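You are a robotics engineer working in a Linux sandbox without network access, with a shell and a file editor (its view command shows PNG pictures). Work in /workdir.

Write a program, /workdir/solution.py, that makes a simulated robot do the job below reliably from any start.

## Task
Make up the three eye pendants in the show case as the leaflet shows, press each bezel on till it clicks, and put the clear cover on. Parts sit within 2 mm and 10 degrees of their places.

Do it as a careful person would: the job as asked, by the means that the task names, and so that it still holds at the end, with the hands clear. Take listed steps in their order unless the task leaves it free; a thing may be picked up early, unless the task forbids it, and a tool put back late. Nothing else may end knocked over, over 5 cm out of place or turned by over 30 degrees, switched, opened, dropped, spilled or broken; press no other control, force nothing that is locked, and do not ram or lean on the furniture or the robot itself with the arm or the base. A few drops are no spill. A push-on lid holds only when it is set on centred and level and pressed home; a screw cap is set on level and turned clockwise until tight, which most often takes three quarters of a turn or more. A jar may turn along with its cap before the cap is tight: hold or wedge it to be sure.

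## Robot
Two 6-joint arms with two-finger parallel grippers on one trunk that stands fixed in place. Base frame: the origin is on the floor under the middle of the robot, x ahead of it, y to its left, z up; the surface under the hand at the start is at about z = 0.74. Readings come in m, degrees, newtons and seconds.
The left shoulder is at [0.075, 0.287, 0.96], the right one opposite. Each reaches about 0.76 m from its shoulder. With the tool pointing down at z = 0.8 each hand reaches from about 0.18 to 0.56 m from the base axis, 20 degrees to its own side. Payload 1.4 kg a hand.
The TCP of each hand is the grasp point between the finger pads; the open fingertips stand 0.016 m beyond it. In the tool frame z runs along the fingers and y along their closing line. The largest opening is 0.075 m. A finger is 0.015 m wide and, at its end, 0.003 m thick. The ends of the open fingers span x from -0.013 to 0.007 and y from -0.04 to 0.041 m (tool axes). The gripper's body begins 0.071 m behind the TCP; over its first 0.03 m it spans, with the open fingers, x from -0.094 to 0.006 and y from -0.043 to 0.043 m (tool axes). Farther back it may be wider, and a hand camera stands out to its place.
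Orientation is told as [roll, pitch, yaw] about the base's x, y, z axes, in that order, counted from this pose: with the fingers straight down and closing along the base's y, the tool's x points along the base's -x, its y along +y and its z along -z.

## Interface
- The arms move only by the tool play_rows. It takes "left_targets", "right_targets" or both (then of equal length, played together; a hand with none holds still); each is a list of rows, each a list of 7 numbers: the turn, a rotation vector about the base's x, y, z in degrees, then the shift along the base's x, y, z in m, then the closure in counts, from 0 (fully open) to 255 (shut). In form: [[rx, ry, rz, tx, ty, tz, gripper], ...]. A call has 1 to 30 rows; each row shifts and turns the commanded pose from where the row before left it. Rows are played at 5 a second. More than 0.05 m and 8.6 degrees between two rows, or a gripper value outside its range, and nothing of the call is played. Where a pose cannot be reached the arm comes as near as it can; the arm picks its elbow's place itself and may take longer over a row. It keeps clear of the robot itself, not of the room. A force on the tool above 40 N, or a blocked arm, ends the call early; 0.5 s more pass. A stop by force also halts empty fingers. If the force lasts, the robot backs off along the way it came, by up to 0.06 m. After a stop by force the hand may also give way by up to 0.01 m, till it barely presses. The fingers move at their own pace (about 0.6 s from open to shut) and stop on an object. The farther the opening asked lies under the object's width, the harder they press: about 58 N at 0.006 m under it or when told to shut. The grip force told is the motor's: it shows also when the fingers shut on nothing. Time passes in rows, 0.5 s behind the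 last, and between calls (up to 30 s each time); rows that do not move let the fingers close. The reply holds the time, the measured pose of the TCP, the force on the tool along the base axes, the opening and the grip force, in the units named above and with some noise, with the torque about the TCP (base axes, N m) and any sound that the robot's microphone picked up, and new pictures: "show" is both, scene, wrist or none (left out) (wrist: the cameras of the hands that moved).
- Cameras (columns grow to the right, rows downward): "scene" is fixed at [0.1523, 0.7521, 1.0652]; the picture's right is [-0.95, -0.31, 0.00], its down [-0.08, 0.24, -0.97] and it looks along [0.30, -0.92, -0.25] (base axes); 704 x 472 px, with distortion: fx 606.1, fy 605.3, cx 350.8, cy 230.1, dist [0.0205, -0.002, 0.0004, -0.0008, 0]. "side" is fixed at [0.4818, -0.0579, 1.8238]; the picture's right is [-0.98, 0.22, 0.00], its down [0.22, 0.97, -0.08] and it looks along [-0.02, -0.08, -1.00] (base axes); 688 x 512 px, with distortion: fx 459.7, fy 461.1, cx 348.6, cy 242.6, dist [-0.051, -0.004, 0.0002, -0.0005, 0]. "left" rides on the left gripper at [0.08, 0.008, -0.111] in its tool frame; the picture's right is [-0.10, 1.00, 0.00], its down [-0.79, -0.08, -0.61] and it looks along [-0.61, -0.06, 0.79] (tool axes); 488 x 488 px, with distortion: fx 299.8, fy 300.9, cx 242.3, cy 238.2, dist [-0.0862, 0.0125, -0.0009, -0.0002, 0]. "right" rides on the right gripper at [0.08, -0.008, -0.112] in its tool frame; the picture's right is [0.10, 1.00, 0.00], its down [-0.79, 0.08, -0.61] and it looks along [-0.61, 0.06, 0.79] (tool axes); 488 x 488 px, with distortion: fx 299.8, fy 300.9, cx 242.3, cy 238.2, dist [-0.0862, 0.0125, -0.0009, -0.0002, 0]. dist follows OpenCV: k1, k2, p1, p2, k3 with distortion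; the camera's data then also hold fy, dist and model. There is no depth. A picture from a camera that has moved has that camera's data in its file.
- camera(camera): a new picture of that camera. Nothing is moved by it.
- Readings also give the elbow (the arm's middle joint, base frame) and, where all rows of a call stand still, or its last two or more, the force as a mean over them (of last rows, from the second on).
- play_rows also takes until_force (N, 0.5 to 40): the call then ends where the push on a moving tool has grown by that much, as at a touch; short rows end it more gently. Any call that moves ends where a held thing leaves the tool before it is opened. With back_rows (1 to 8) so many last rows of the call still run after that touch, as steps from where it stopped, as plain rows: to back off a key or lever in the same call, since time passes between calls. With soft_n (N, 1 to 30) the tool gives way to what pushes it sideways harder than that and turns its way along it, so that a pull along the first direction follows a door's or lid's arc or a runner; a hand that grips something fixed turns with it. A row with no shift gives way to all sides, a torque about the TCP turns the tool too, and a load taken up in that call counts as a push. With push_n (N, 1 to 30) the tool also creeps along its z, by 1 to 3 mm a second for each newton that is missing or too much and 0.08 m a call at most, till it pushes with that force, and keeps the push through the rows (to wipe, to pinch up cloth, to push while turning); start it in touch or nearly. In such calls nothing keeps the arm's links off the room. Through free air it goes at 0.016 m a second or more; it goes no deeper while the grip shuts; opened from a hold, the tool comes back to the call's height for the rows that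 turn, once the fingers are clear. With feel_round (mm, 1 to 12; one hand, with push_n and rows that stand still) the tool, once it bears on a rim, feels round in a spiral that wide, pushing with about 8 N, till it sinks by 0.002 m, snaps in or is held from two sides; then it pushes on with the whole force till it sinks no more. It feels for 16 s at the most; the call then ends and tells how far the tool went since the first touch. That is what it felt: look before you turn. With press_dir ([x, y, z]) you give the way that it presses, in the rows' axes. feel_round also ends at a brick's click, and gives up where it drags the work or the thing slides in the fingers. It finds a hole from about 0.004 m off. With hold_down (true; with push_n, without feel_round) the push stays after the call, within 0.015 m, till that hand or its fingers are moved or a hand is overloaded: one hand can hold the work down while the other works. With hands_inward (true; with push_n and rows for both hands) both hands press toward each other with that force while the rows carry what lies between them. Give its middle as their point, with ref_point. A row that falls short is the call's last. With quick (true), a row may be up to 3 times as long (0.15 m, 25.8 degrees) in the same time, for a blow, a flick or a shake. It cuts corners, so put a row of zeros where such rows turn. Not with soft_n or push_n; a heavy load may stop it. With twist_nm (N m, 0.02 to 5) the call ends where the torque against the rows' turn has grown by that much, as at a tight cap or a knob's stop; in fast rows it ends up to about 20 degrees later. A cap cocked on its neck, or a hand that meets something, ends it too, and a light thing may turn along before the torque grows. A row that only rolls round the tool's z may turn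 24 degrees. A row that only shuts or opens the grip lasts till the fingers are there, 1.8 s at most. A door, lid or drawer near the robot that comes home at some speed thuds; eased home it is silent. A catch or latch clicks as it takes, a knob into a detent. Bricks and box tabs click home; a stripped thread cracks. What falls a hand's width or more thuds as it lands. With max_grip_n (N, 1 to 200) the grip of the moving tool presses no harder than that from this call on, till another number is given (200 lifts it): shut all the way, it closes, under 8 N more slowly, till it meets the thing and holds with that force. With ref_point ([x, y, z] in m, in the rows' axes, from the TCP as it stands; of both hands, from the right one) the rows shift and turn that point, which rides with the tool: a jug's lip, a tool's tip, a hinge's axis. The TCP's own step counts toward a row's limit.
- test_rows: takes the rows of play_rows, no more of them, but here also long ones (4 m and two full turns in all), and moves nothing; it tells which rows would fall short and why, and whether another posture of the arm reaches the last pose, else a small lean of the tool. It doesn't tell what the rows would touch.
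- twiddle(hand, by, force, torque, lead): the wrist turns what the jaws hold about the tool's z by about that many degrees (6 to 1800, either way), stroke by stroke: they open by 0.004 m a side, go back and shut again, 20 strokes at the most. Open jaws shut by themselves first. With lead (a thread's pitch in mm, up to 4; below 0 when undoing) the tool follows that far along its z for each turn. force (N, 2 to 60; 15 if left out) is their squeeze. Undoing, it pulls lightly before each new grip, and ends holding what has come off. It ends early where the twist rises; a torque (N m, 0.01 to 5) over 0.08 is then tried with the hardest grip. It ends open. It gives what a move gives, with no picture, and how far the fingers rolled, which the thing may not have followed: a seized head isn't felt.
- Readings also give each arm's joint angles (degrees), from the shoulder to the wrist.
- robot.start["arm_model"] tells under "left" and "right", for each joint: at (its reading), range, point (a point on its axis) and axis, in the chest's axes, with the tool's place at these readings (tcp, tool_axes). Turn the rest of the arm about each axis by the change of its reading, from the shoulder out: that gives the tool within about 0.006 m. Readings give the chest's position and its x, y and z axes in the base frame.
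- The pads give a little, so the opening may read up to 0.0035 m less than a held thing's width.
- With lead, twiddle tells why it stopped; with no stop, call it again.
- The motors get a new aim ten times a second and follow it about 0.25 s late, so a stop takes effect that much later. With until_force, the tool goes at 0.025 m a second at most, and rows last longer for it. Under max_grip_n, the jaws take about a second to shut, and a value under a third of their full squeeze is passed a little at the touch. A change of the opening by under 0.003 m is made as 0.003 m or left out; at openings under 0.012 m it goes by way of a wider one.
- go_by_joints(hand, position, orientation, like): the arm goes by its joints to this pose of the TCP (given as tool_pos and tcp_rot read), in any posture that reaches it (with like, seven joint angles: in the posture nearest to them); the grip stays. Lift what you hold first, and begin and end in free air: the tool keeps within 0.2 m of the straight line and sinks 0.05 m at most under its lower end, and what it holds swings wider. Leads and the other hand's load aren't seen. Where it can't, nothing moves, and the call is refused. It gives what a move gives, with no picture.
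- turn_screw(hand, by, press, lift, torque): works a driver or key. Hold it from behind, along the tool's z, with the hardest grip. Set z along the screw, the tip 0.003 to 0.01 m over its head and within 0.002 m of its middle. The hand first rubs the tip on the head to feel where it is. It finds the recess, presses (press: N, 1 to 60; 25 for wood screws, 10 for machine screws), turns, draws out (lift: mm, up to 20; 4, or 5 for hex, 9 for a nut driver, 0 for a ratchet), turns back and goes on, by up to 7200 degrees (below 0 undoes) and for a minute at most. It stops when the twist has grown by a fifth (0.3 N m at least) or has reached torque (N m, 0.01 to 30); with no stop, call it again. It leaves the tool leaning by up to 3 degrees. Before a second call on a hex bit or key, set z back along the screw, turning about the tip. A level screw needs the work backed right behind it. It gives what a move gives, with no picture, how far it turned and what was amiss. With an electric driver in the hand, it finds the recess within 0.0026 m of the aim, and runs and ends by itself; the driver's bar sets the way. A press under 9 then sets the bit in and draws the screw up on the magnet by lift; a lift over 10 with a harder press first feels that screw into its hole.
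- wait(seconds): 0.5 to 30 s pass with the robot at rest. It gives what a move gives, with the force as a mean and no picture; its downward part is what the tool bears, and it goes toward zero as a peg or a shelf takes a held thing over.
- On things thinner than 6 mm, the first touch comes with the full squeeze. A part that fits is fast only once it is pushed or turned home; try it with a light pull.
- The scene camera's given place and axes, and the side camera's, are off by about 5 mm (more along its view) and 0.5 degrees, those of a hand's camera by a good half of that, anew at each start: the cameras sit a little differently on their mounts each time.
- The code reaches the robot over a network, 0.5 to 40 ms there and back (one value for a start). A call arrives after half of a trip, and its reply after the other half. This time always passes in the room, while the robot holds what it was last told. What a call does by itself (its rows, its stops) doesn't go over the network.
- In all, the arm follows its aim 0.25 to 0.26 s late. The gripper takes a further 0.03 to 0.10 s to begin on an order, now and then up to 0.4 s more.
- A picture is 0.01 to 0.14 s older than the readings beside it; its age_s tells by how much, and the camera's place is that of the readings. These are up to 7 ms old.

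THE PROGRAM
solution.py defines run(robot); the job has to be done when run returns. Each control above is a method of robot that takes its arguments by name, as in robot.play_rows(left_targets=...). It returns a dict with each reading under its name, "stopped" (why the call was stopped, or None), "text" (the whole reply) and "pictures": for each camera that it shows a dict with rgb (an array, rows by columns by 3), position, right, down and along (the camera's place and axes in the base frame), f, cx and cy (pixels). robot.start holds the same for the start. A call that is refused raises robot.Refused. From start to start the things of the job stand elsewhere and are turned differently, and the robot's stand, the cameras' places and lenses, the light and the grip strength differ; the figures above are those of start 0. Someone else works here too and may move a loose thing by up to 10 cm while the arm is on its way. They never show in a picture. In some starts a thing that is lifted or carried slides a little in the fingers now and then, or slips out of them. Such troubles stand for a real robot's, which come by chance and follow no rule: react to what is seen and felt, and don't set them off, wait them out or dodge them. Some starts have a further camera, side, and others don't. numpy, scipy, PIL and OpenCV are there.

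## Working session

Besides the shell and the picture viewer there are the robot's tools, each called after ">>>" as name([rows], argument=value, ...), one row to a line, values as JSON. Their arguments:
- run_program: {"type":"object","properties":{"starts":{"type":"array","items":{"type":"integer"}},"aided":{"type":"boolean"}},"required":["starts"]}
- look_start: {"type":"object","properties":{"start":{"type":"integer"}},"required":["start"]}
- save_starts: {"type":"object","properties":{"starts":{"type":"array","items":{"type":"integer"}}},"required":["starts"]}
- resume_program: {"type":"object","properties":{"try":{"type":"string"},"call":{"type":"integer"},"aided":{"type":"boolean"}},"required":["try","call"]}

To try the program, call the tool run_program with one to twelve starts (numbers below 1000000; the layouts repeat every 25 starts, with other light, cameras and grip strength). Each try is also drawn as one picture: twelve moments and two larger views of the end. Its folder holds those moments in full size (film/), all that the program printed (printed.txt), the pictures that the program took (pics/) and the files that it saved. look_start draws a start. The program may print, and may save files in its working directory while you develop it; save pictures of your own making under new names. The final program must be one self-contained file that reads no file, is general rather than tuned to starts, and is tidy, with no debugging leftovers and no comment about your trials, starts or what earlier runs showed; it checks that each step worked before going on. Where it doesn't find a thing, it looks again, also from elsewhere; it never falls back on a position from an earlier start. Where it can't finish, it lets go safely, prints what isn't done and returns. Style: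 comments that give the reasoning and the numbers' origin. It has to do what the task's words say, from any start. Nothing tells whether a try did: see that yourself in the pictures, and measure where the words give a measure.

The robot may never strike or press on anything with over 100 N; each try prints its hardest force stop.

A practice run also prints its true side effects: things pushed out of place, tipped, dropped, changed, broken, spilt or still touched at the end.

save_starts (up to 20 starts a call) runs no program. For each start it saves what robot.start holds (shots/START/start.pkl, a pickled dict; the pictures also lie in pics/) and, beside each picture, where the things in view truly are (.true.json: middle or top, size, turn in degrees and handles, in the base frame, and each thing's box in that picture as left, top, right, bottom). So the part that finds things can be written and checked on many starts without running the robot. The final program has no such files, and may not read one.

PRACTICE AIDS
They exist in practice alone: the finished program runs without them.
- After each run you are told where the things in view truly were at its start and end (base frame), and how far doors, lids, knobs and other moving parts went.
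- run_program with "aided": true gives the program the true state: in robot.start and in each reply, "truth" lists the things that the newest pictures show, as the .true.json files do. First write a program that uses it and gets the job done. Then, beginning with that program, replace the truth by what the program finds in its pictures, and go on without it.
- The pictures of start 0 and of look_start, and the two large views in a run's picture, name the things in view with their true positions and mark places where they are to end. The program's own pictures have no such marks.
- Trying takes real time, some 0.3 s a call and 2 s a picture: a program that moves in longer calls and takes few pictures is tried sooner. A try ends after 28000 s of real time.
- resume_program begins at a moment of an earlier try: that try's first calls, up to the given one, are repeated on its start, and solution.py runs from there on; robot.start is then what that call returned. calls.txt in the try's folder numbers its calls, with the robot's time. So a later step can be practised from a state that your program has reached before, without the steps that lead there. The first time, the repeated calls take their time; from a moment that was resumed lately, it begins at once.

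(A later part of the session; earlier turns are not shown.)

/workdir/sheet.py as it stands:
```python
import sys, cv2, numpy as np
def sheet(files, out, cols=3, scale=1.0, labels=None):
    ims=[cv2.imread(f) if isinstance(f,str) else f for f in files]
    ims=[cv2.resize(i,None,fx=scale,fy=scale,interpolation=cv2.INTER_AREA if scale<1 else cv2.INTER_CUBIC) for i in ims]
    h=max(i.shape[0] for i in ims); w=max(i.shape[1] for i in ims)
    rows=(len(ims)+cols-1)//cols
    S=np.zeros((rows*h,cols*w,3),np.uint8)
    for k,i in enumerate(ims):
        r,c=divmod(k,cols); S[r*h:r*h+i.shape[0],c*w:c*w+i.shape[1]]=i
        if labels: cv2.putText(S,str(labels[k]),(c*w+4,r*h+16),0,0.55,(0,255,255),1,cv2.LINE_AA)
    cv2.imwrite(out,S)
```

View /workdir/tmp/a.png

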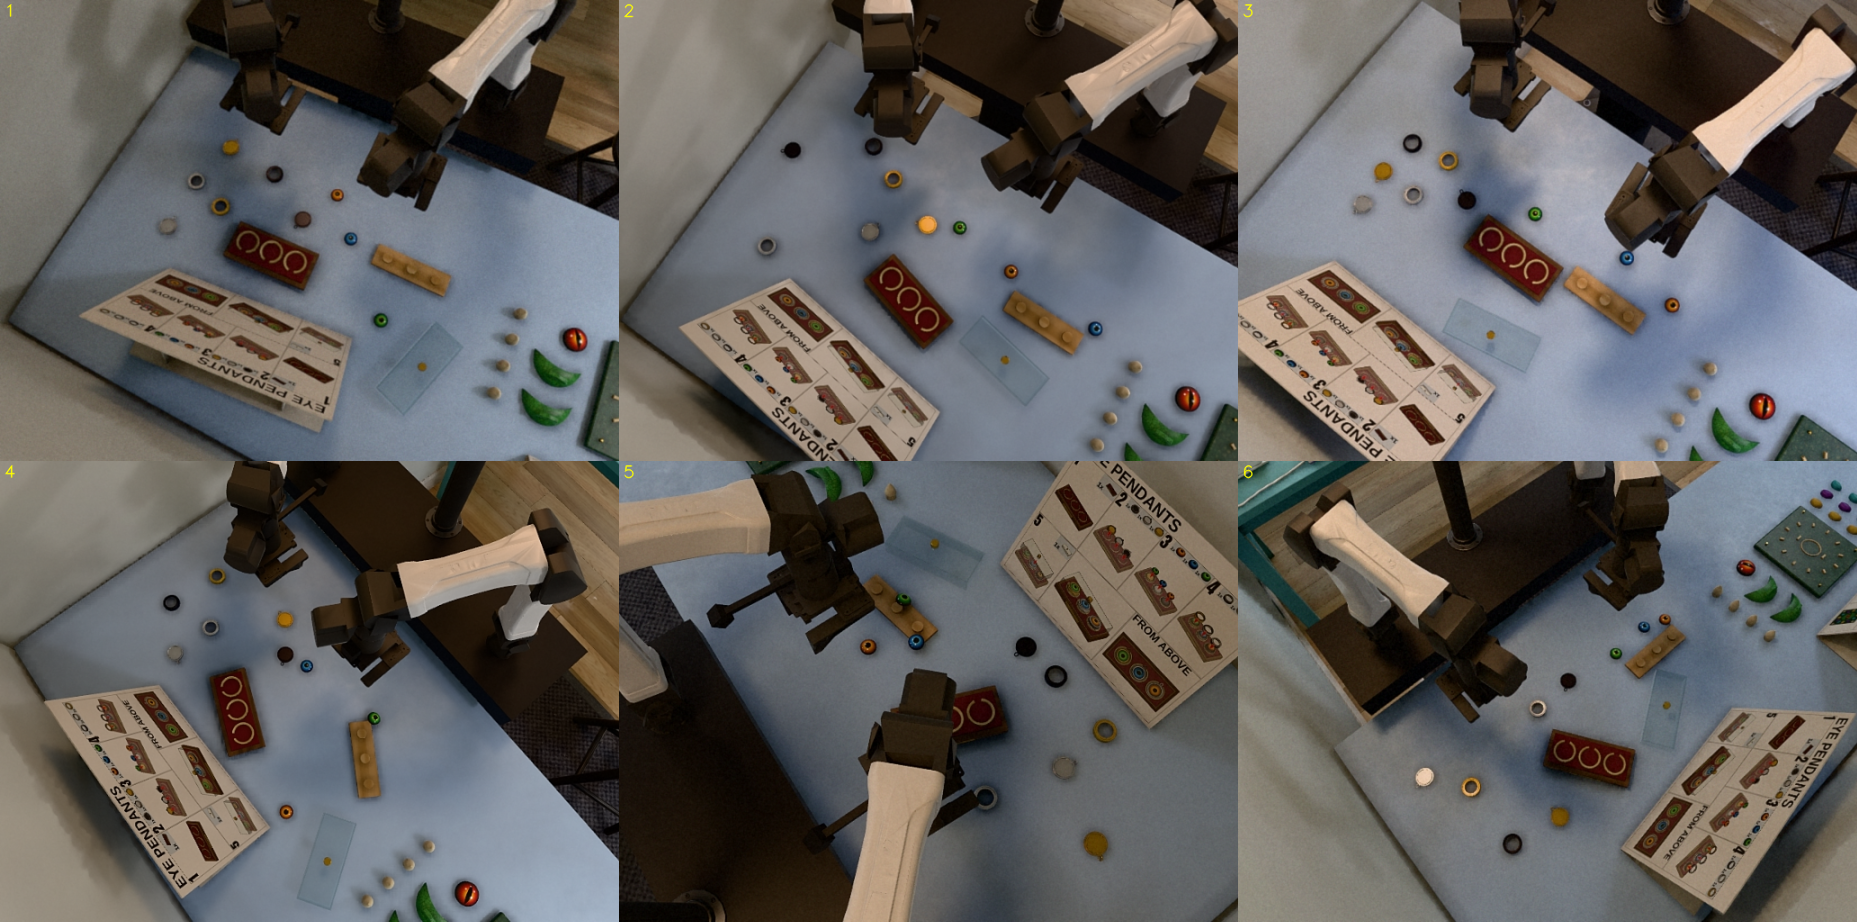

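View /workdir/tmp/b.png

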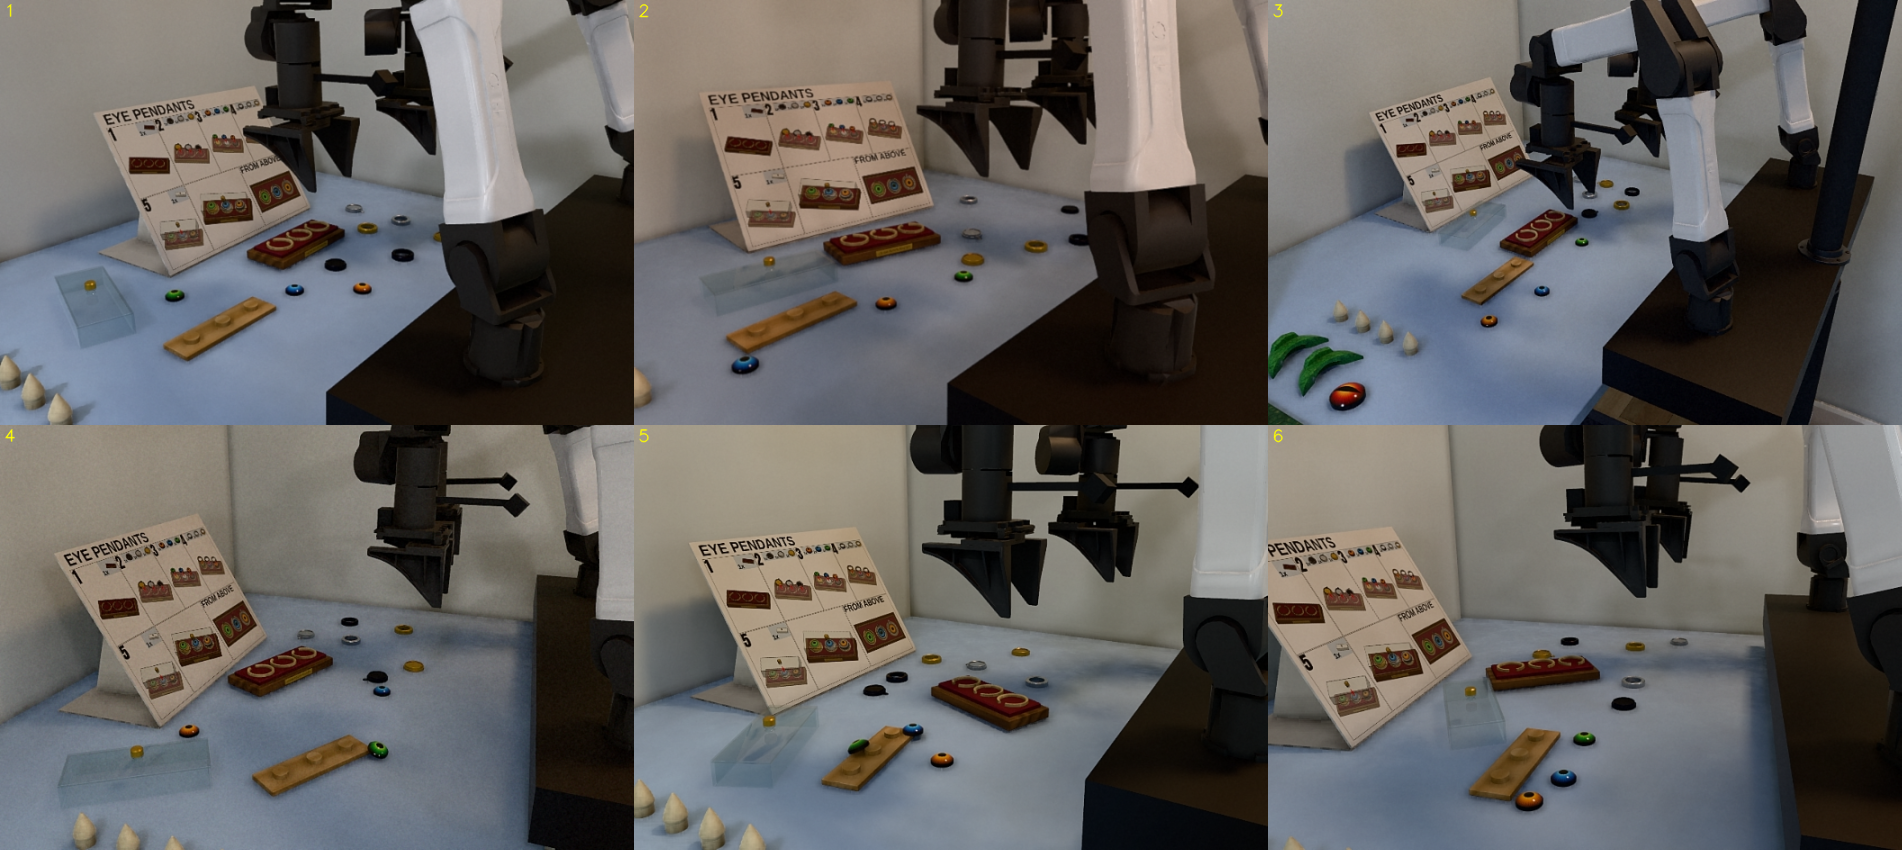

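```bash
cd /workdir; python3 -c "
from sheet import *
a=cv2.imread('shots/5/pics/000_side.png')[0:300,420:688]
a=cv2.rotate(a,cv2.ROTATE_90_COUNTERCLOCKWISE)
b=cv2.imread('shots/2/pics/000_scene.png')[80:290,60:340]
sheet([a,b],'tmp/a.png',2,3.3)
sheet([f'shots/{i}/pics/000_side.png' for i in range(7,25)],'tmp/b.png',5,0.58,list(range(7,25)))
"
python3 - <<'E'
import json,pickle,numpy as np
for i in range(40):
    s=pickle.load(open(f'/workdir/shots/{i}/start.pkl','rb'))
    T={}
    for c in s['pictures']:
        for t in json.load(open(f'/workdir/shots/{i}/pics/000_{c}.true.json'))['things']:
            T[(t['name'],tuple(t['centre']))]=t
    out=[]
    for k in sorted(T):
        t=T[k]
        if t['name'] in ('locket back','locket eye','snap bezel','show case'): out.append('%s(%.2f,%.2f%s)'%({'locket back':'B','locket eye':'E','snap bezel':'Z','show case':'C'}[t['name']],*t['centre'][:2],' T%d'%t['tilt'] if t['tilt'] else ''))
    print(i,len(s['pictures']),' '.join(out))
E
```

```text
0 4 B(0.36,-0.17) B(0.41,-0.41) B(0.56,-0.32) E(0.38,0.28 T20) E(0.38,0.07) E(0.42,-0.08) C(0.56,-0.04) Z(0.51,-0.47) Z(0.59,-0.19) Z(0.70,-0.37)
1 4 B(0.36,-0.21) B(0.46,0.02) B(0.60,-0.24) E(0.37,0.07) E(0.45,0.14) E(0.59,0.27) C(0.56,-0.00) Z(0.39,-0.09) Z(0.48,-0.24) Z(0.51,-0.16)
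2 4 B(0.47,0.00) B(0.48,-0.36) B(0.54,-0.09) E(0.43,0.07) E(0.46,0.21) E(0.47,0.43) C(0.63,0.06) Z(0.37,-0.20) Z(0.41,-0.11) Z(0.69,-0.27)
3 4 B(0.51,-0.12) B(0.57,-0.30) B(0.65,-0.29) E(0.41,0.22) E(0.44,0.35) E(0.45,0.02) C(0.55,0.04) Z(0.46,-0.20) Z(0.48,-0.29) Z(0.56,-0.21)
4 4 B(0.37,-0.08) B(0.43,-0.01) B(0.63,-0.17) E(0.36,0.24 T21) E(0.40,0.05) E(0.65,0.28) C(0.60,0.03) Z(0.43,-0.28) Z(0.53,-0.18) Z(0.56,-0.29)
5 4 B(0.52,-0.25) B(0.56,-0.12) B(0.64,0.10) E(0.40,0.27) E(0.48,0.22) E(0.51,0.31 T26) C(0.44,0.06) Z(0.41,-0.08) Z(0.65,0.02) Z(0.66,-0.11)
6 4 B(0.34,-0.43) B(0.38,-0.04) B(0.59,-0.26) E(0.39,0.21) E(0.40,0.10) E(0.41,0.27) C(0.55,-0.12) Z(0.38,-0.13) Z(0.42,-0.36) Z(0.57,-0.37)
7 4 B(0.39,-0.38) B(0.48,-0.29) B(0.60,-0.27) E(0.37,0.12) E(0.42,0.20 T28) E(0.59,0.05) C(0.55,-0.10) Z(0.30,-0.21) Z(0.31,-0.05) Z(0.39,-0.12)
8 4 B(0.31,-0.04) B(0.59,-0.40) B(0.61,-0.06) E(0.41,0.10) E(0.45,0.28) E(0.45,0.19 T18) C(0.48,-0.05) Z(0.43,-0.35) Z(0.48,-0.26) Z(0.61,-0.17)
9 4 B(0.45,-0.11) B(0.50,-0.23) B(0.52,-0.01) E(0.37,0.33) E(0.38,0.23) E(0.53,0.15) C(0.38,0.06) Z(0.26,-0.02) Z(0.50,-0.35) Z(0.57,-0.19)
10 4 B(0.46,-0.24) B(0.58,-0.07) B(0.60,0.07) E(0.43,0.24) E(0.51,-0.08) E(0.52,0.31 T24) C(0.42,0.07) Z(0.49,-0.15) Z(0.70,-0.07) Z(0.79,-0.31)
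11 4 B(0.51,0.03) B(0.55,-0.20) B(0.58,-0.05) E(0.46,0.30 T20) E(0.52,0.14 T23) E(0.65,0.04) C(0.32,0.06) Z(0.43,0.07) Z(0.44,-0.23) Z(0.52,-0.31)
12 4 B(0.38,-0.34) B(0.48,-0.41) B(0.52,-0.28) E(0.37,0.11) E(0.47,0.30) E(0.56,0.11) C(0.51,0.01) Z(0.42,-0.24) Z(0.56,-0.20) Z(0.56,-0.11)
13 4 B(0.42,-0.33) B(0.63,0.09) B(0.63,-0.21) E(0.42,0.12) E(0.51,0.07) E(0.63,0.01) C(0.47,-0.04) Z(0.38,-0.16) Z(0.45,-0.25) Z(0.69,-0.03)
14 4 B(0.41,-0.03) B(0.54,-0.22) B(0.72,-0.17) E(0.36,0.13) E(0.52,0.23) E(0.64,0.22) C(0.57,-0.02) Z(0.32,-0.18) Z(0.35,-0.30) Z(0.52,-0.33)
15 4 B(0.43,-0.21) B(0.51,-0.06) B(0.53,-0.39) E(0.39,0.01) E(0.42,0.25 T22) E(0.53,-0.16) C(0.32,-0.07) Z(0.47,0.07) Z(0.62,-0.20) Z(0.63,-0.29)
16 4 B(0.34,-0.30) B(0.54,-0.29) B(0.67,-0.41) E(0.33,0.11 T21) E(0.48,-0.09) E(0.53,0.26) C(0.63,-0.07) Z(0.33,-0.17) Z(0.47,-0.19) Z(0.52,0.13)
17 4 B(0.26,-0.23) B(0.47,-0.37) B(0.56,-0.16) E(0.34,0.34) E(0.40,0.29) E(0.45,0.26) C(0.51,0.03) Z(0.30,-0.06) Z(0.57,0.17) Z(0.58,-0.08)
18 4 B(0.38,-0.30) B(0.54,-0.37) B(0.56,-0.29) E(0.55,0.21) E(0.57,0.02) E(0.62,0.14) C(0.35,-0.20) Z(0.49,-0.08) Z(0.52,-0.16) Z(0.62,-0.24)
19 4 B(0.35,0.01) B(0.47,-0.48) B(0.54,-0.26) E(0.34,0.03 T26) E(0.39,0.18) E(0.64,0.10) C(0.36,-0.16) Z(0.49,-0.16) Z(0.51,-0.36) Z(0.56,-0.05)
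20 4 B(0.27,-0.25) B(0.38,-0.14) B(0.61,-0.24) E(0.36,-0.16 T26) E(0.42,-0.01 T28) E(0.43,0.34) C(0.53,-0.07) Z(0.37,-0.27) Z(0.40,-0.03) Z(0.64,-0.34)
21 4 B(0.56,-0.24) B(0.61,-0.07) B(0.64,-0.16) E(0.41,0.20) E(0.42,0.07) E(0.64,0.02) C(0.43,-0.05) Z(0.42,-0.16) Z(0.42,-0.25) Z(0.57,0.15)
22 4 B(0.35,-0.17) B(0.36,0.15) B(0.40,-0.03) E(0.35,0.23) E(0.40,-0.04) E(0.42,0.07) C(0.57,-0.01) Z(0.51,-0.23) Z(0.60,-0.27) Z(0.65,-0.20)
23 4 B(0.40,-0.55) B(0.40,-0.34) B(0.60,-0.46) E(0.42,0.03) E(0.45,0.17) E(0.50,-0.03 T26) C(0.56,-0.17) Z(0.43,-0.11) Z(0.50,-0.31) Z(0.67,-0.27)
24 4 B(0.32,-0.25) B(0.41,-0.17) B(0.49,-0.35) E(0.42,-0.10) E(0.43,0.29) E(0.54,0.18) C(0.54,-0.06) Z(0.36,-0.07) Z(0.57,-0.34) Z(0.63,-0.23)
25 4 B(0.36,-0.17) B(0.41,-0.41) B(0.56,-0.32) E(0.38,0.28 T20) E(0.38,0.07) E(0.42,-0.08) C(0.56,-0.04) Z(0.51,-0.47) Z(0.59,-0.19) Z(0.70,-0.37)
26 4 B(0.36,-0.21) B(0.46,0.02) B(0.60,-0.24) E(0.37,0.07) E(0.45,0.14) E(0.59,0.27) C(0.56,-0.00) Z(0.39,-0.09) Z(0.48,-0.24) Z(0.51,-0.16)
27 4 B(0.47,0.00) B(0.48,-0.36) B(0.54,-0.09) E(0.43,0.07) E(0.46,0.21) E(0.47,0.43) C(0.63,0.06) Z(0.37,-0.20) Z(0.41,-0.11) Z(0.69,-0.27)
28 4 B(0.51,-0.12) B(0.57,-0.30) B(0.65,-0.29) E(0.41,0.22) E(0.44,0.35) E(0.45,0.02) C(0.55,0.04) Z(0.46,-0.20) Z(0.48,-0.29) Z(0.56,-0.21)
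29 4 B(0.37,-0.08) B(0.43,-0.01) B(0.63,-0.17) E(0.36,0.24 T21) E(0.40,0.05) E(0.65,0.28) C(0.60,0.03) Z(0.43,-0.28) Z(0.53,-0.17) Z(0.56,-0.29)
30 4 B(0.52,-0.25) B(0.56,-0.12) B(0.64,0.10) E(0.40,0.27) E(0.48,0.22) E(0.51,0.31 T26) C(0.44,0.06) Z(0.41,-0.08) Z(0.65,0.02) Z(0.66,-0.11)
31 4 B(0.34,-0.43) B(0.38,-0.04) B(0.59,-0.26) E(0.39,0.21) E(0.40,0.10) E(0.41,0.27) C(0.55,-0.12) Z(0.38,-0.13) Z(0.42,-0.36) Z(0.57,-0.37)
32 4 B(0.39,-0.38) B(0.48,-0.29) B(0.60,-0.27) E(0.37,0.12) E(0.42,0.20 T28) E(0.59,0.05) C(0.55,-0.10) Z(0.30,-0.21) Z(0.31,-0.05) Z(0.39,-0.12)
33 4 B(0.31,-0.04) B(0.59,-0.40) B(0.61,-0.06) E(0.41,0.10) E(0.45,0.28) E(0.45,0.19 T18) C(0.48,-0.05) Z(0.43,-0.35) Z(0.48,-0.26) Z(0.61,-0.17)
34 4 B(0.45,-0.11) B(0.50,-0.23) B(0.52,-0.01) E(0.37,0.33) E(0.38,0.23) E(0.53,0.15) C(0.38,0.06) Z(0.26,-0.02) Z(0.50,-0.35) Z(0.57,-0.19)
35 4 B(0.46,-0.24) B(0.58,-0.07) B(0.60,0.07) E(0.43,0.24) E(0.51,-0.08) E(0.52,0.31 T24) C(0.42,0.07) Z(0.49,-0.15) Z(0.70,-0.07) Z(0.79,-0.31)
36 4 B(0.51,0.03) B(0.55,-0.20) B(0.58,-0.05) E(0.46,0.30 T20) E(0.52,0.14 T23) E(0.65,0.04) C(0.32,0.06) Z(0.43,0.07) Z(0.44,-0.23) Z(0.52,-0.31)
37 4 B(0.38,-0.34) B(0.48,-0.41) B(0.52,-0.28) E(0.37,0.11) E(0.47,0.30) E(0.56,0.11) C(0.51,0.01) Z(0.42,-0.24) Z(0.56,-0.20) Z(0.56,-0.11)
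38 4 B(0.42,-0.33) B(0.63,0.09) B(0.63,-0.21) E(0.42,0.12) E(0.51,0.07) E(0.63,0.01) C(0.47,-0.04) Z(0.38,-0.16) Z(0.45,-0.25) Z(0.69,-0.03)
39 4 B(0.41,-0.03) B(0.54,-0.22) B(0.72,-0.17) E(0.36,0.13) E(0.52,0.23) E(0.64,0.22) C(0.57,-0.02) Z(0.32,-0.18) Z(0.35,-0.30) Z(0.52,-0.33)
```

View /workdir/tmp/a.png

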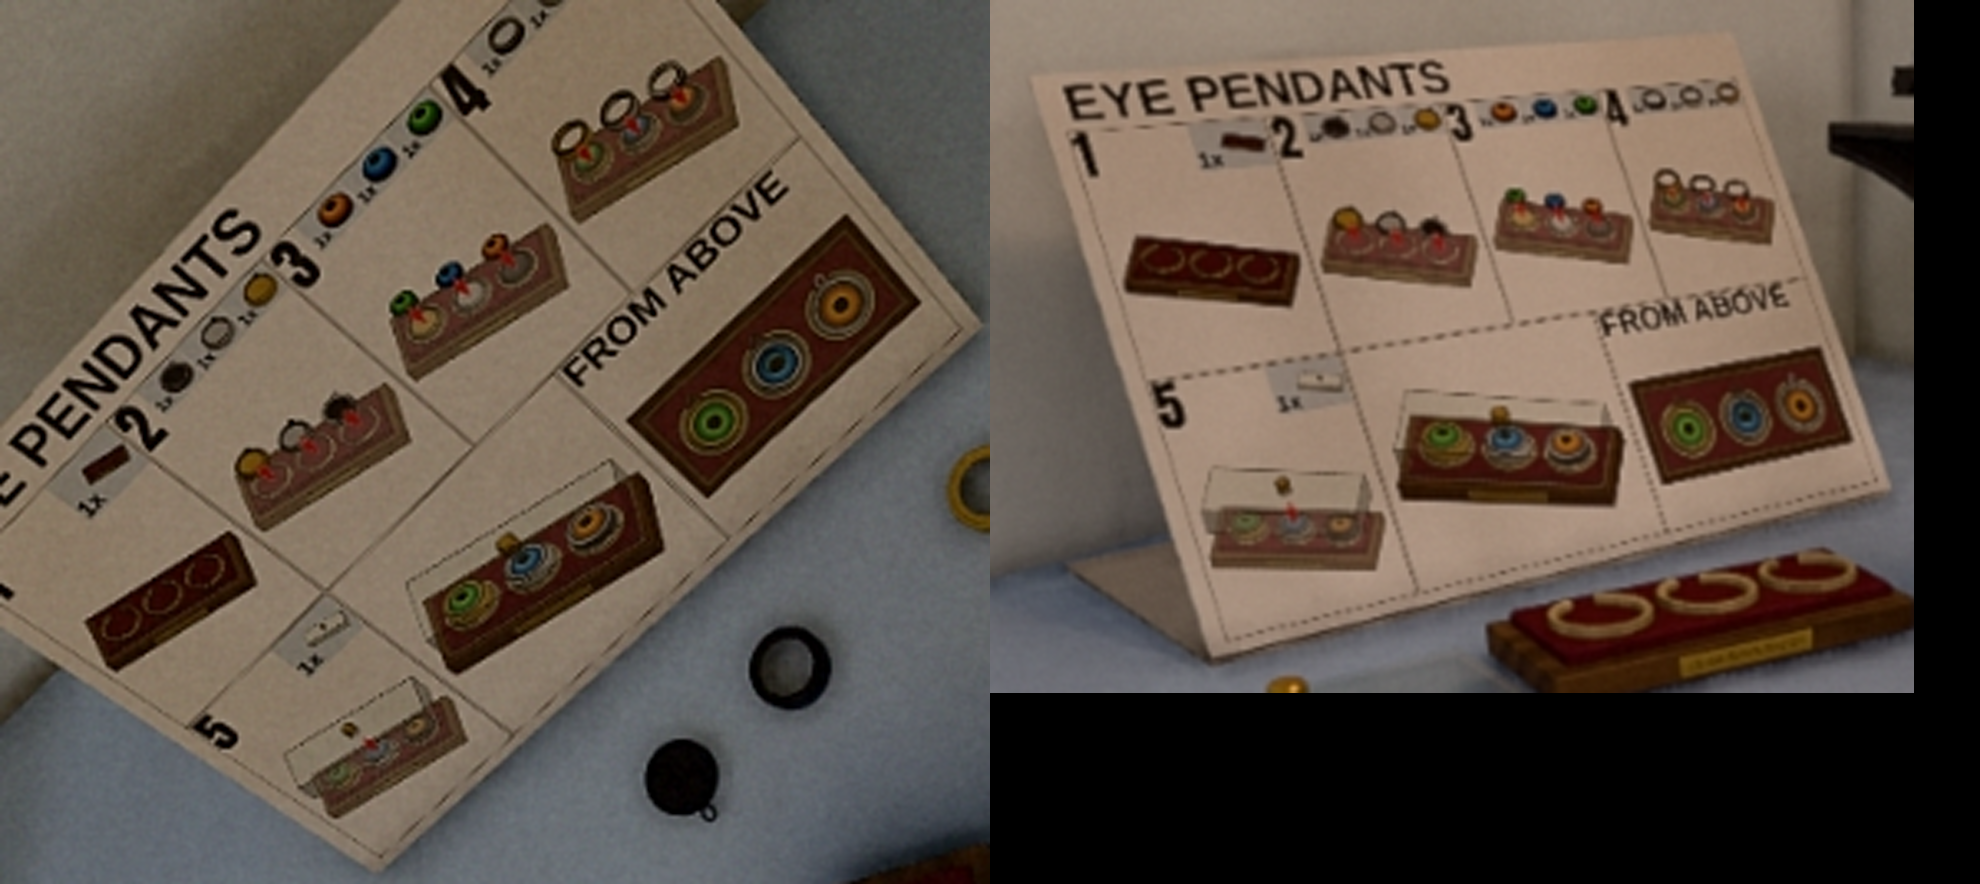

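View /workdir/tmp/b.png

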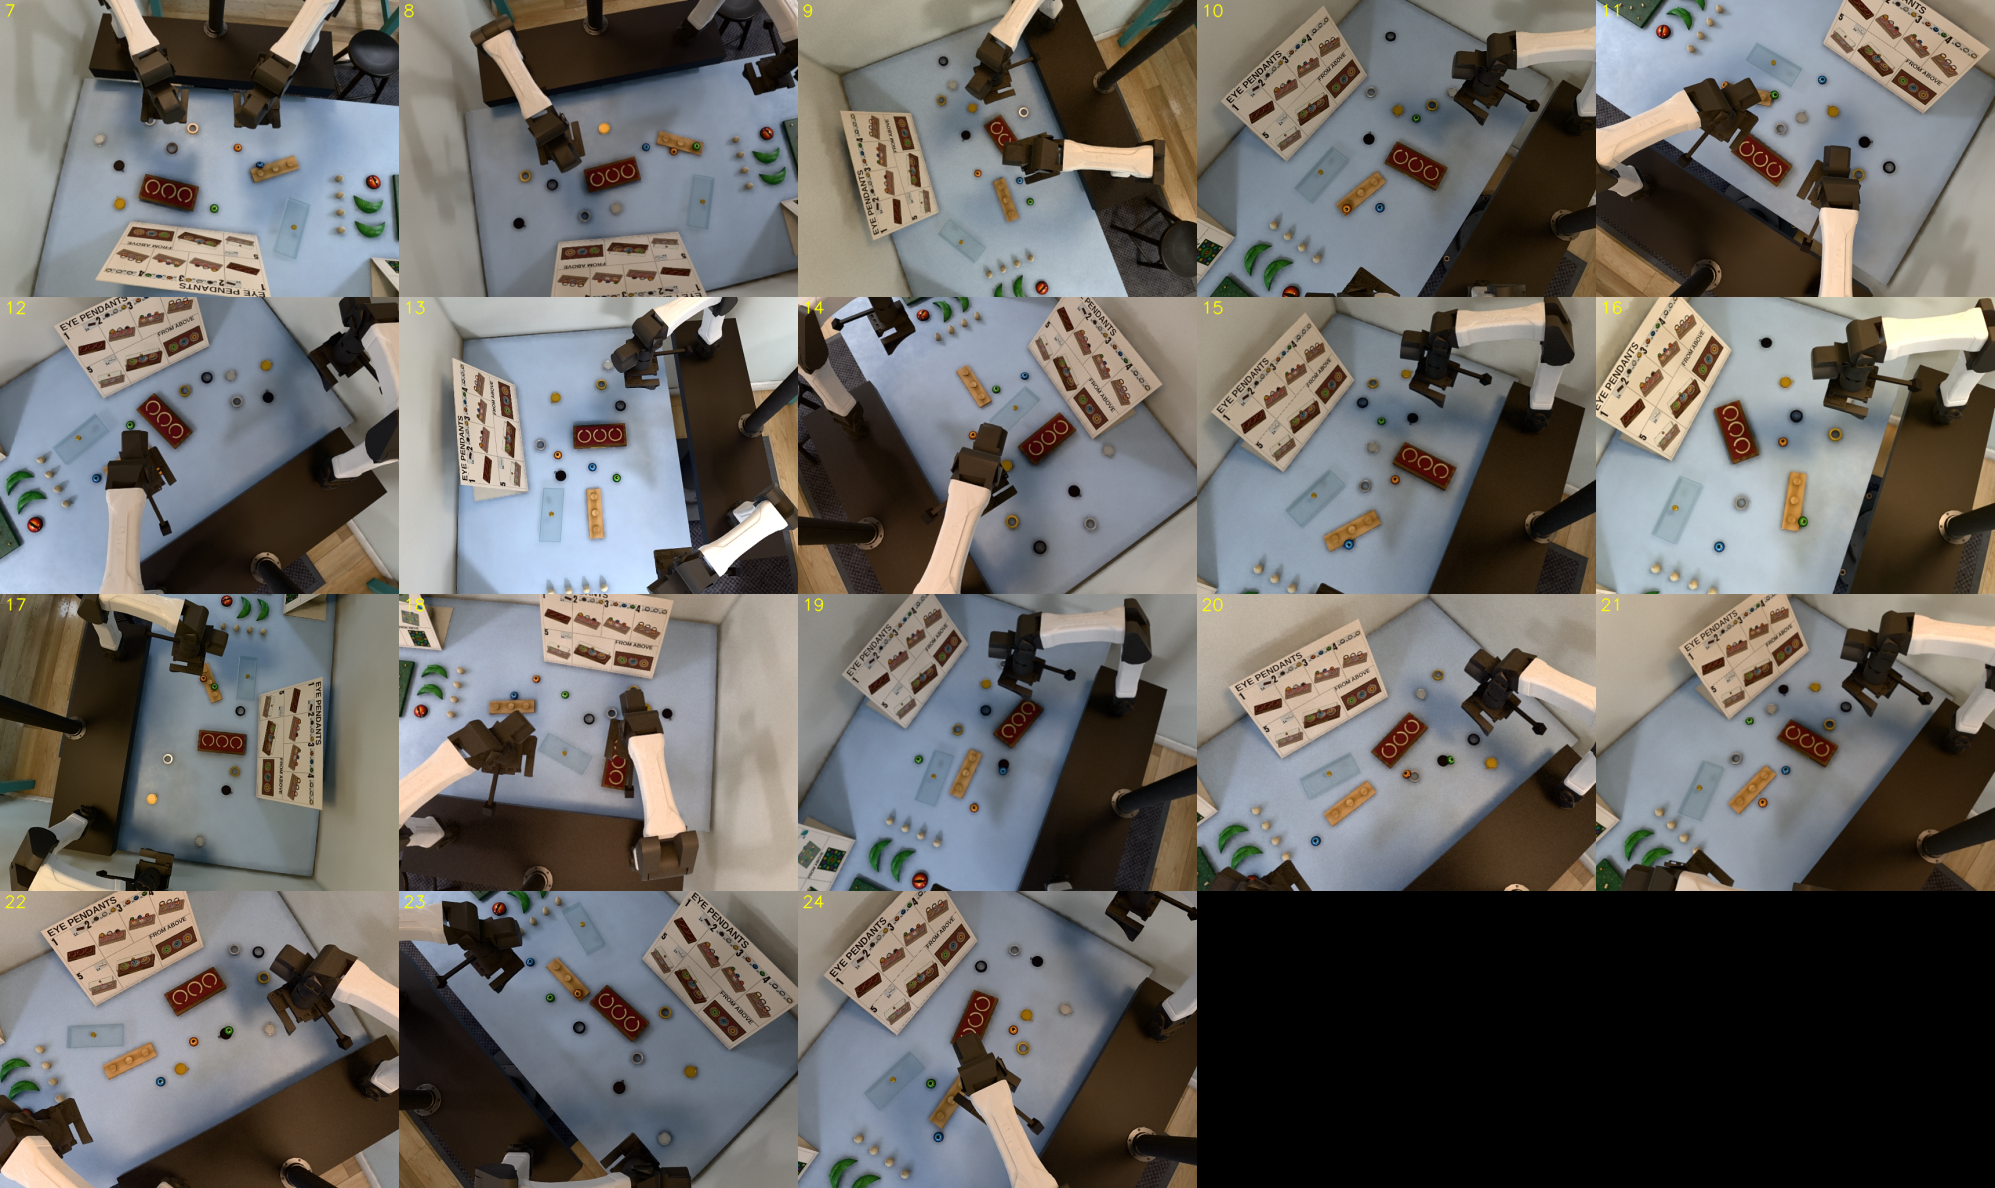

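```bash
cd /workdir
python3 - <<'E'
import json,pickle,numpy as np
from scipy.spatial.transform import Rotation as R
np.set_printoptions(precision=4,suppress=True,linewidth=160)
# arm geometry at zero readings
for i in [0,1,8,13]:
    s=pickle.load(open(f'/workdir/shots/{i}/start.pkl','rb'))
    for h in ('left','right'):
        m=s['arm_model'][h]
        P=np.array(m['point']);A=np.array(m['axis']);at=np.array(m['at']);tcp=np.array(m['tcp']);TA=np.array(m['tool_axes']).T
        ref=np.array([0,0,0,90,90,90,0.])
        for j in [6,5,4,3,1,0]:
            Rj=R.from_rotvec(A[j]/np.linalg.norm(A[j])*np.radians(ref[j]-at[j])).as_matrix()
            for k in range(j+1,7): P[k]=P[j]+Rj@(P[k]-P[j]);A[k]=Rj@A[k]
            tcp=P[j]+Rj@(tcp-P[j]);TA=Rj@TA
        if i==0: print(P,A)
        print(i,h,P[[0,1,3,4,6]].ravel(),tcp,TA.ravel())
for i in range(25):
    s=pickle.load(open(f'/workdir/shots/{i}/start.pkl','rb'))
    T={}
    for c in s['pictures']:
        for t in json.load(open(f'/workdir/shots/{i}/pics/000_{c}.true.json'))['things']:
            T[(t['name'],tuple(t['centre']))]=t
    out=[]
    rr=lambda p:(np.hypot(p[0]-.06,p[1]-.3),np.hypot(p[0]-.06,p[1]+.3))
    for k in sorted(T):
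        t=T[k]
        if t['name']=='show case':
            y=np.radians(t['yaw']); 
            out.insert(0,'seats '+' '.join('%.2f/%.2f'%rr(np.array(t['centre'][:2])+d*np.array([np.cos(y),np.sin(y)])) for d in(-.054,0,.054)))
        if t['name'] in ('locket back','locket eye','snap bezel','case cover'): out.append('%s%.2f'%({'locket back':'B','locket eye':'E','snap bezel':'Z','case cover':'C'}[t['name']],min(rr(t['centre']))))
    print(i,' '.join(out), np.round(s['left_tool_pos'],2),np.round(s['right_tool_pos'],2),np.round(s['left_tcp_rot']),np.round(s['right_tcp_rot']))
E
```

```text
[[ 0.06    0.3    -0.0409]
 [ 0.08    0.3    -0.    ]
 [ 0.08    0.3    -0.    ]
 [ 0.08    0.3     0.264 ]
 [ 0.325   0.3     0.324 ]
 [ 0.3645  0.3     0.2499]
 [ 0.325   0.3     0.2147]] [[ 0.      0.     -1.    ]
 [ 0.      1.      0.    ]
 [ 0.      0.      0.    ]
 [ 0.      1.      0.    ]
 [ 0.      1.      0.    ]
 [ 1.     -0.      0.    ]
 [-0.     -0.0001  1.    ]]
0 left [ 0.06    0.3    -0.0409  0.08    0.3    -0.      0.08    0.3     0.264   0.325   0.3     0.324   0.325   0.3     0.2147] [0.281  0.3001 0.0837] [-1.     -0.      0.     -0.0001  1.      0.0001 -0.      0.0001 -1.    ]
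[[ 0.06   -0.3    -0.0409]
 [ 0.08   -0.2999 -0.    ]
 [ 0.08   -0.2999 -0.    ]
 [ 0.08   -0.3     0.264 ]
 [ 0.325  -0.3     0.3239]
 [ 0.3645 -0.3     0.25  ]
 [ 0.325  -0.3     0.2146]] [[ 0.      0.      1.    ]
 [ 0.0001  1.      0.    ]
 [ 0.      0.      0.    ]
 [ 0.0001  1.      0.    ]
 [ 0.0001  1.      0.    ]
 [-1.      0.0001  0.0002]
 [-0.0001  0.     -1.    ]]
0 right [ 0.06   -0.3    -0.0409  0.08   -0.2999 -0.      0.08   -0.3     0.264   0.325  -0.3     0.3239  0.325  -0.3     0.2146] [ 0.281  -0.3001  0.0837] [-1.     -0.     -0.0001  0.0001  1.      0.      0.0002  0.     -1.    ]
1 left [ 0.06    0.3    -0.0409  0.08    0.3    -0.      0.08    0.2999  0.264   0.325   0.3     0.324   0.325   0.3     0.2147] [0.281  0.3    0.0837] [-1.      0.0001 -0.      0.      1.      0.     -0.0001 -0.     -1.    ]
1 right [ 0.06   -0.3    -0.0409  0.08   -0.3    -0.      0.08   -0.3     0.264   0.325  -0.3     0.324   0.325  -0.2999  0.2147] [ 0.281  -0.3     0.0837] [-1.     -0.      0.0002 -0.      1.      0.0001 -0.0001  0.0001 -1.    ]
8 left [ 0.06    0.3    -0.0409  0.08    0.3     0.      0.08    0.3     0.264   0.3249  0.3     0.324   0.3249  0.3     0.2147] [0.281  0.3    0.0837] [-1.      0.0001  0.0001 -0.      1.      0.     -0.0001  0.     -1.    ]
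8 right [ 0.06   -0.3    -0.0409  0.08   -0.3    -0.      0.08   -0.3     0.264   0.325  -0.3     0.3241  0.325  -0.2999  0.2147] [ 0.2811 -0.3     0.0837] [-1.     -0.0001  0.0001 -0.0001  1.      0.0001 -0.0001  0.0001 -1.    ]
13 left [ 0.06    0.3    -0.0409  0.08    0.3    -0.      0.08    0.2999  0.264   0.325   0.3     0.324   0.325   0.3     0.2147] [0.281  0.3    0.0837] [-1.     -0.0001  0.     -0.0001  1.     -0.0001  0.     -0.0001 -1.    ]
13 right [ 0.06   -0.3    -0.0409  0.08   -0.2999  0.      0.08   -0.3     0.264   0.325  -0.3     0.324   0.325  -0.3001  0.2147] [ 0.281  -0.3     0.0837] [-1.      0.0001  0.0001  0.0001  1.      0.     -0.0001  0.     -1.    ]
0 seats 0.57/0.58 0.60/0.56 0.64/0.55 C0.52 B0.32 B0.37 B0.50 E0.32 E0.39 E0.42 Z0.48 Z0.54 Z0.65 [0.26 0.08 0.99] [ 0.33 -0.22  1.  ] [ 0. -0.  0.] [ 0. -0.  0.]
1 seats 0.56/0.61 0.59/0.58 0.62/0.56 C0.59 B0.32 B0.49 B0.54 E0.39 E0.42 E0.53 Z0.39 Z0.43 Z0.47 [0.35 0.18 0.96] [ 0.32 -0.09  0.97] [-1. -0. -0.] [1. 0. 0.]
2 seats 0.61/0.71 0.62/0.67 0.62/0.63 C0.57 B0.50 B0.42 B0.52 E0.44 E0.41 E0.43 Z0.33 Z0.40 Z0.63 [0.3  0.15 0.97] [ 0.32 -0.1   0.97] [-1. -0.  0.] [ 1. -0.  0.]
3 seats 0.53/0.63 0.56/0.59 0.58/0.56 C0.67 B0.48 B0.51 B0.59 E0.36 E0.38 E0.48 Z0.41 Z0.42 Z0.51 [0.34 0.2  0.96] [ 0.32 -0.11  0.96] [-0. -0. -0.] [ 0. -0.  0.]
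4 seats 0.60/0.68 0.60/0.63 0.61/0.59 C0.59 B0.38 B0.47 B0.58 E0.30 E0.43 E0.59 Z0.37 Z0.48 Z0.50 [0.3  0.15 0.96] [ 0.32 -0.11  0.97] [ 0. -0. -0.] [ 0. -0.  0.]
5 seats 0.39/0.50 0.45/0.52 0.50/0.55 C0.56 B0.46 B0.53 B0.61 E0.34 E0.42 E0.45 Z0.41 Z0.65 Z0.63 [0.3  0.25 0.96] [ 0.27 -0.04  0.97] [-0.  0. -0.] [1. 0. 0.]
6 seats 0.63/0.46 0.64/0.52 0.66/0.57 C0.56 B0.31 B0.41 B0.53 E0.35 E0.39 E0.36 Z0.36 Z0.37 Z0.52 [0.31 0.11 0.97] [ 0.32 -0.23  0.96] [-1. -0. -0.] [0. 1. 0.]
7 seats 0.61/0.56 0.64/0.53 0.67/0.51 C0.57 B0.34 B0.42 B0.54 E0.36 E0.38 E0.59 Z0.25 Z0.36 Z0.38 [0.3  0.13 0.96] [ 0.31 -0.11  0.96] [-1.  0. -0.] [ 0. -0.  0.]
8 seats 0.58/0.47 0.55/0.49 0.51/0.52 C0.58 B0.36 B0.54 B0.60 E0.41 E0.39 E0.40 Z0.37 Z0.42 Z0.56 [0.27 0.46 0.96] [ 0.35 -0.19  0.96] [1. 0. 0.] [ 0. -0.  0.]
9 seats 0.44/0.45 0.40/0.48 0.36/0.51 C0.62 B0.43 B0.44 B0.55 E0.31 E0.33 E0.49 Z0.35 Z0.44 Z0.52 [0.29 0.17 1.02] [ 0.32 -0.1   0.96] [-0. -0. -0.] [1. 0. 0.]
10 seats 0.47/0.55 0.43/0.51 0.39/0.47 C0.59 B0.40 B0.57 B0.59 E0.38 E0.50 E0.46 Z0.46 Z0.68 Z0.73 [0.26 0.47 1.02] [ 0.31 -0.13  0.96] [1. 0. 0.] [0. 0. 0.]
11 seats 0.32/0.49 0.35/0.44 0.38/0.40 C0.55 B0.52 B0.50 B0.58 E0.40 E0.48 E0.65 Z0.44 Z0.39 Z0.46 [0.3  0.14 0.97] [ 0.3  -0.15  0.96] [-1. -0. -0.] [ 0. -0.  0.]
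12 seats 0.50/0.49 0.53/0.54 0.57/0.59 C0.55 B0.32 B0.43 B0.46 E0.36 E0.41 E0.53 Z0.37 Z0.51 Z0.53 [0.3  0.13 0.96] [ 0.27 -0.45  1.  ] [-0.  0. -0.] [-1.  0. -0.]
13 seats 0.58/0.53 0.53/0.49 0.49/0.44 C0.60 B0.36 B0.60 B0.58 E0.41 E0.50 E0.64 Z0.35 Z0.39 Z0.69 [0.28 0.44 1.01] [ 0.3  -0.14  1.02] [1. 0. 0.] [0. 0. 0.]
14 seats 0.56/0.53 0.60/0.58 0.64/0.63 C0.50 B0.44 B0.49 B0.67 E0.35 E0.47 E0.58 Z0.28 Z0.29 Z0.46 [0.26 0.47 0.96] [ 0.26 -0.09  1.02] [0. 0. 0.] [0. 0. 0.]
15 seats 0.42/0.31 0.45/0.35 0.49/0.39 C0.54 B0.38 B0.51 B0.48 E0.44 E0.37 E0.49 Z0.46 Z0.57 Z0.57 [0.29 0.43 0.96] [ 0.33 -0.21  0.96] [1. 0. 0.] [ 0. -0.  0.]
16 seats 0.63/0.59 0.68/0.61 0.73/0.63 C0.63 B0.28 B0.48 B0.61 E0.33 E0.47 E0.47 Z0.30 Z0.42 Z0.49 [0.28 0.45 0.96] [ 0.28 -0.18  1.02] [0. 0. 0.] [ 0. -0.  0.]
17 seats 0.57/0.60 0.52/0.56 0.48/0.51 C0.52 B0.22 B0.42 B0.52 E0.29 E0.34 E0.39 Z0.34 Z0.52 Z0.56 [0.3  0.26 0.99] [ 0.31 -0.39  0.97] [-0.  0. -0.] [ 0. -0.  1.]
18 seats 0.55/0.25 0.58/0.30 0.61/0.35 C0.41 B0.32 B0.49 B0.50 E0.50 E0.59 E0.59 Z0.48 Z0.48 Z0.56 [0.26 0.08 1.  ] [ 0.33 -0.21  0.96] [-1.  0. -0.] [ 0. -0.  0.]
19 seats 0.59/0.30 0.55/0.33 0.52/0.37 C0.51 B0.41 B0.45 B0.48 E0.39 E0.35 E0.61 Z0.45 Z0.45 Z0.56 [0.27 0.45 1.  ] [ 0.34 -0.2   0.96] [1. 0. 0.] [0. 0. 0.]
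20 seats 0.56/0.54 0.59/0.52 0.64/0.51 C0.52 B0.22 B0.36 B0.55 E0.34 E0.46 E0.37 Z0.31 Z0.43 Z0.58 [0.29 0.42 0.96] [ 0.33 -0.26  0.96] [0. 0. 0.] [-0. -0. -0.]
21 seats 0.55/0.50 0.51/0.45 0.48/0.40 C0.51 B0.50 B0.60 B0.59 E0.36 E0.43 E0.65 Z0.39 Z0.36 Z0.54 [0.27 0.45 0.96] [ 0.29 -0.17  1.02] [1. 0. 0.] [ 1. -0.  0.]
22 seats 0.63/0.57 0.60/0.59 0.57/0.62 C0.52 B0.32 B0.34 B0.44 E0.30 E0.43 E0.43 Z0.46 Z0.54 Z0.60 [0.27 0.45 1.01] [ 0.29 -0.17  1.  ] [ 1. -0.  0.] [ 1. -0.  0.]
23 seats 0.64/0.53 0.68/0.51 0.72/0.51 C0.63 B0.42 B0.34 B0.56 E0.45 E0.41 E0.52 Z0.41 Z0.44 Z0.61 [0.31 0.11 0.96] [ 0.24 -0.49  0.96] [-0.  0. -0.] [-1.  0. -0.]
24 seats 0.56/0.55 0.60/0.54 0.64/0.53 C0.58 B0.26 B0.37 B0.43 E0.41 E0.37 E0.50 Z0.38 Z0.51 Z0.58 [0.32 0.11 0.96] [ 0.26 -0.47  1.  ] [-0. -0. -0.] [-0. -0. -0.]
```

>>> save_starts(starts=[101,212,323,434,545,1006,2017,30018,40009,500010,600021,700022,800023,999999,54,65,77,88,90,95])

```text
shots/101: start.pkl, pics/000_scene.true.json, pics/000_right.true.json, pics/000_left.true.json, pics/000_side.true.json
shots/212: start.pkl, pics/000_scene.true.json, pics/000_right.true.json, pics/000_left.true.json, pics/000_side.true.json
shots/323: start.pkl, pics/000_scene.true.json, pics/000_right.true.json, pics/000_left.true.json, pics/000_side.true.json
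shots/434: start.pkl, pics/000_scene.true.json, pics/000_right.true.json, pics/000_left.true.json, pics/000_side.true.json
shots/545: start.pkl, pics/000_scene.true.json, pics/000_right.true.json, pics/000_left.true.json, pics/000_side.true.json
shots/1006: start.pkl, pics/000_scene.true.json, pics/000_right.true.json, pics/000_left.true.json, pics/000_side.true.json
shots/2017: start.pkl, pics/000_scene.true.json, pics/000_right.true.json, pics/000_left.true.json, pics/000_side.true.json
shots/30018: start.pkl, pics/000_scene.true.json, pics/000_right.true.json, pics/000_left.true.json, pics/000_side.true.json
shots/40009: start.pkl, pics/000_scene.true.json, pics/000_right.true.json, pics/000_left.true.json, pics/000_side.true.json
shots/500010: start.pkl, pics/000_scene.true.json, pics/000_right.true.json, pics/000_left.true.json, pics/000_side.true.json
shots/600021: start.pkl, pics/000_scene.true.json, pics/000_right.true.json, pics/000_left.true.json, pics/000_side.true.json
shots/700022: start.pkl, pics/000_scene.true.json, pics/000_right.true.json, pics/000_left.true.json, pics/000_side.true.json
shots/800023: start.pkl, pics/000_scene.true.json, pics/000_right.true.json, pics/000_left.true.json, pics/000_side.true.json
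shots/999999: start.pkl, pics/000_scene.true.json, pics/000_right.true.json, pics/000_left.true.json, pics/000_side.true.json
shots/54: start.pkl, pics/000_scene.true.json, pics/000_right.true.json, pics/000_left.true.json, pics/000_side.true.json
shots/65: start.pkl, pics/000_scene.true.json, pics/000_right.true.json, pics/000_left.true.json, pics/000_side.true.json
shots/77: start.pkl, pics/000_scene.true.json, pics/000_right.true.json, pics/000_left.true.json, pics/000_side.true.json
shots/88: start.pkl, pics/000_scene.true.json, pics/000_right.true.json, pics/000_left.true.json, pics/000_side.true.json
shots/90: start.pkl, pics/000_scene.true.json, pics/000_right.true.json, pics/000_left.true.json, pics/000_side.true.json
shots/95: start.pkl, pics/000_scene.true.json, pics/000_right.true.json, pics/000_left.true.json, pics/000_side.true.json
```

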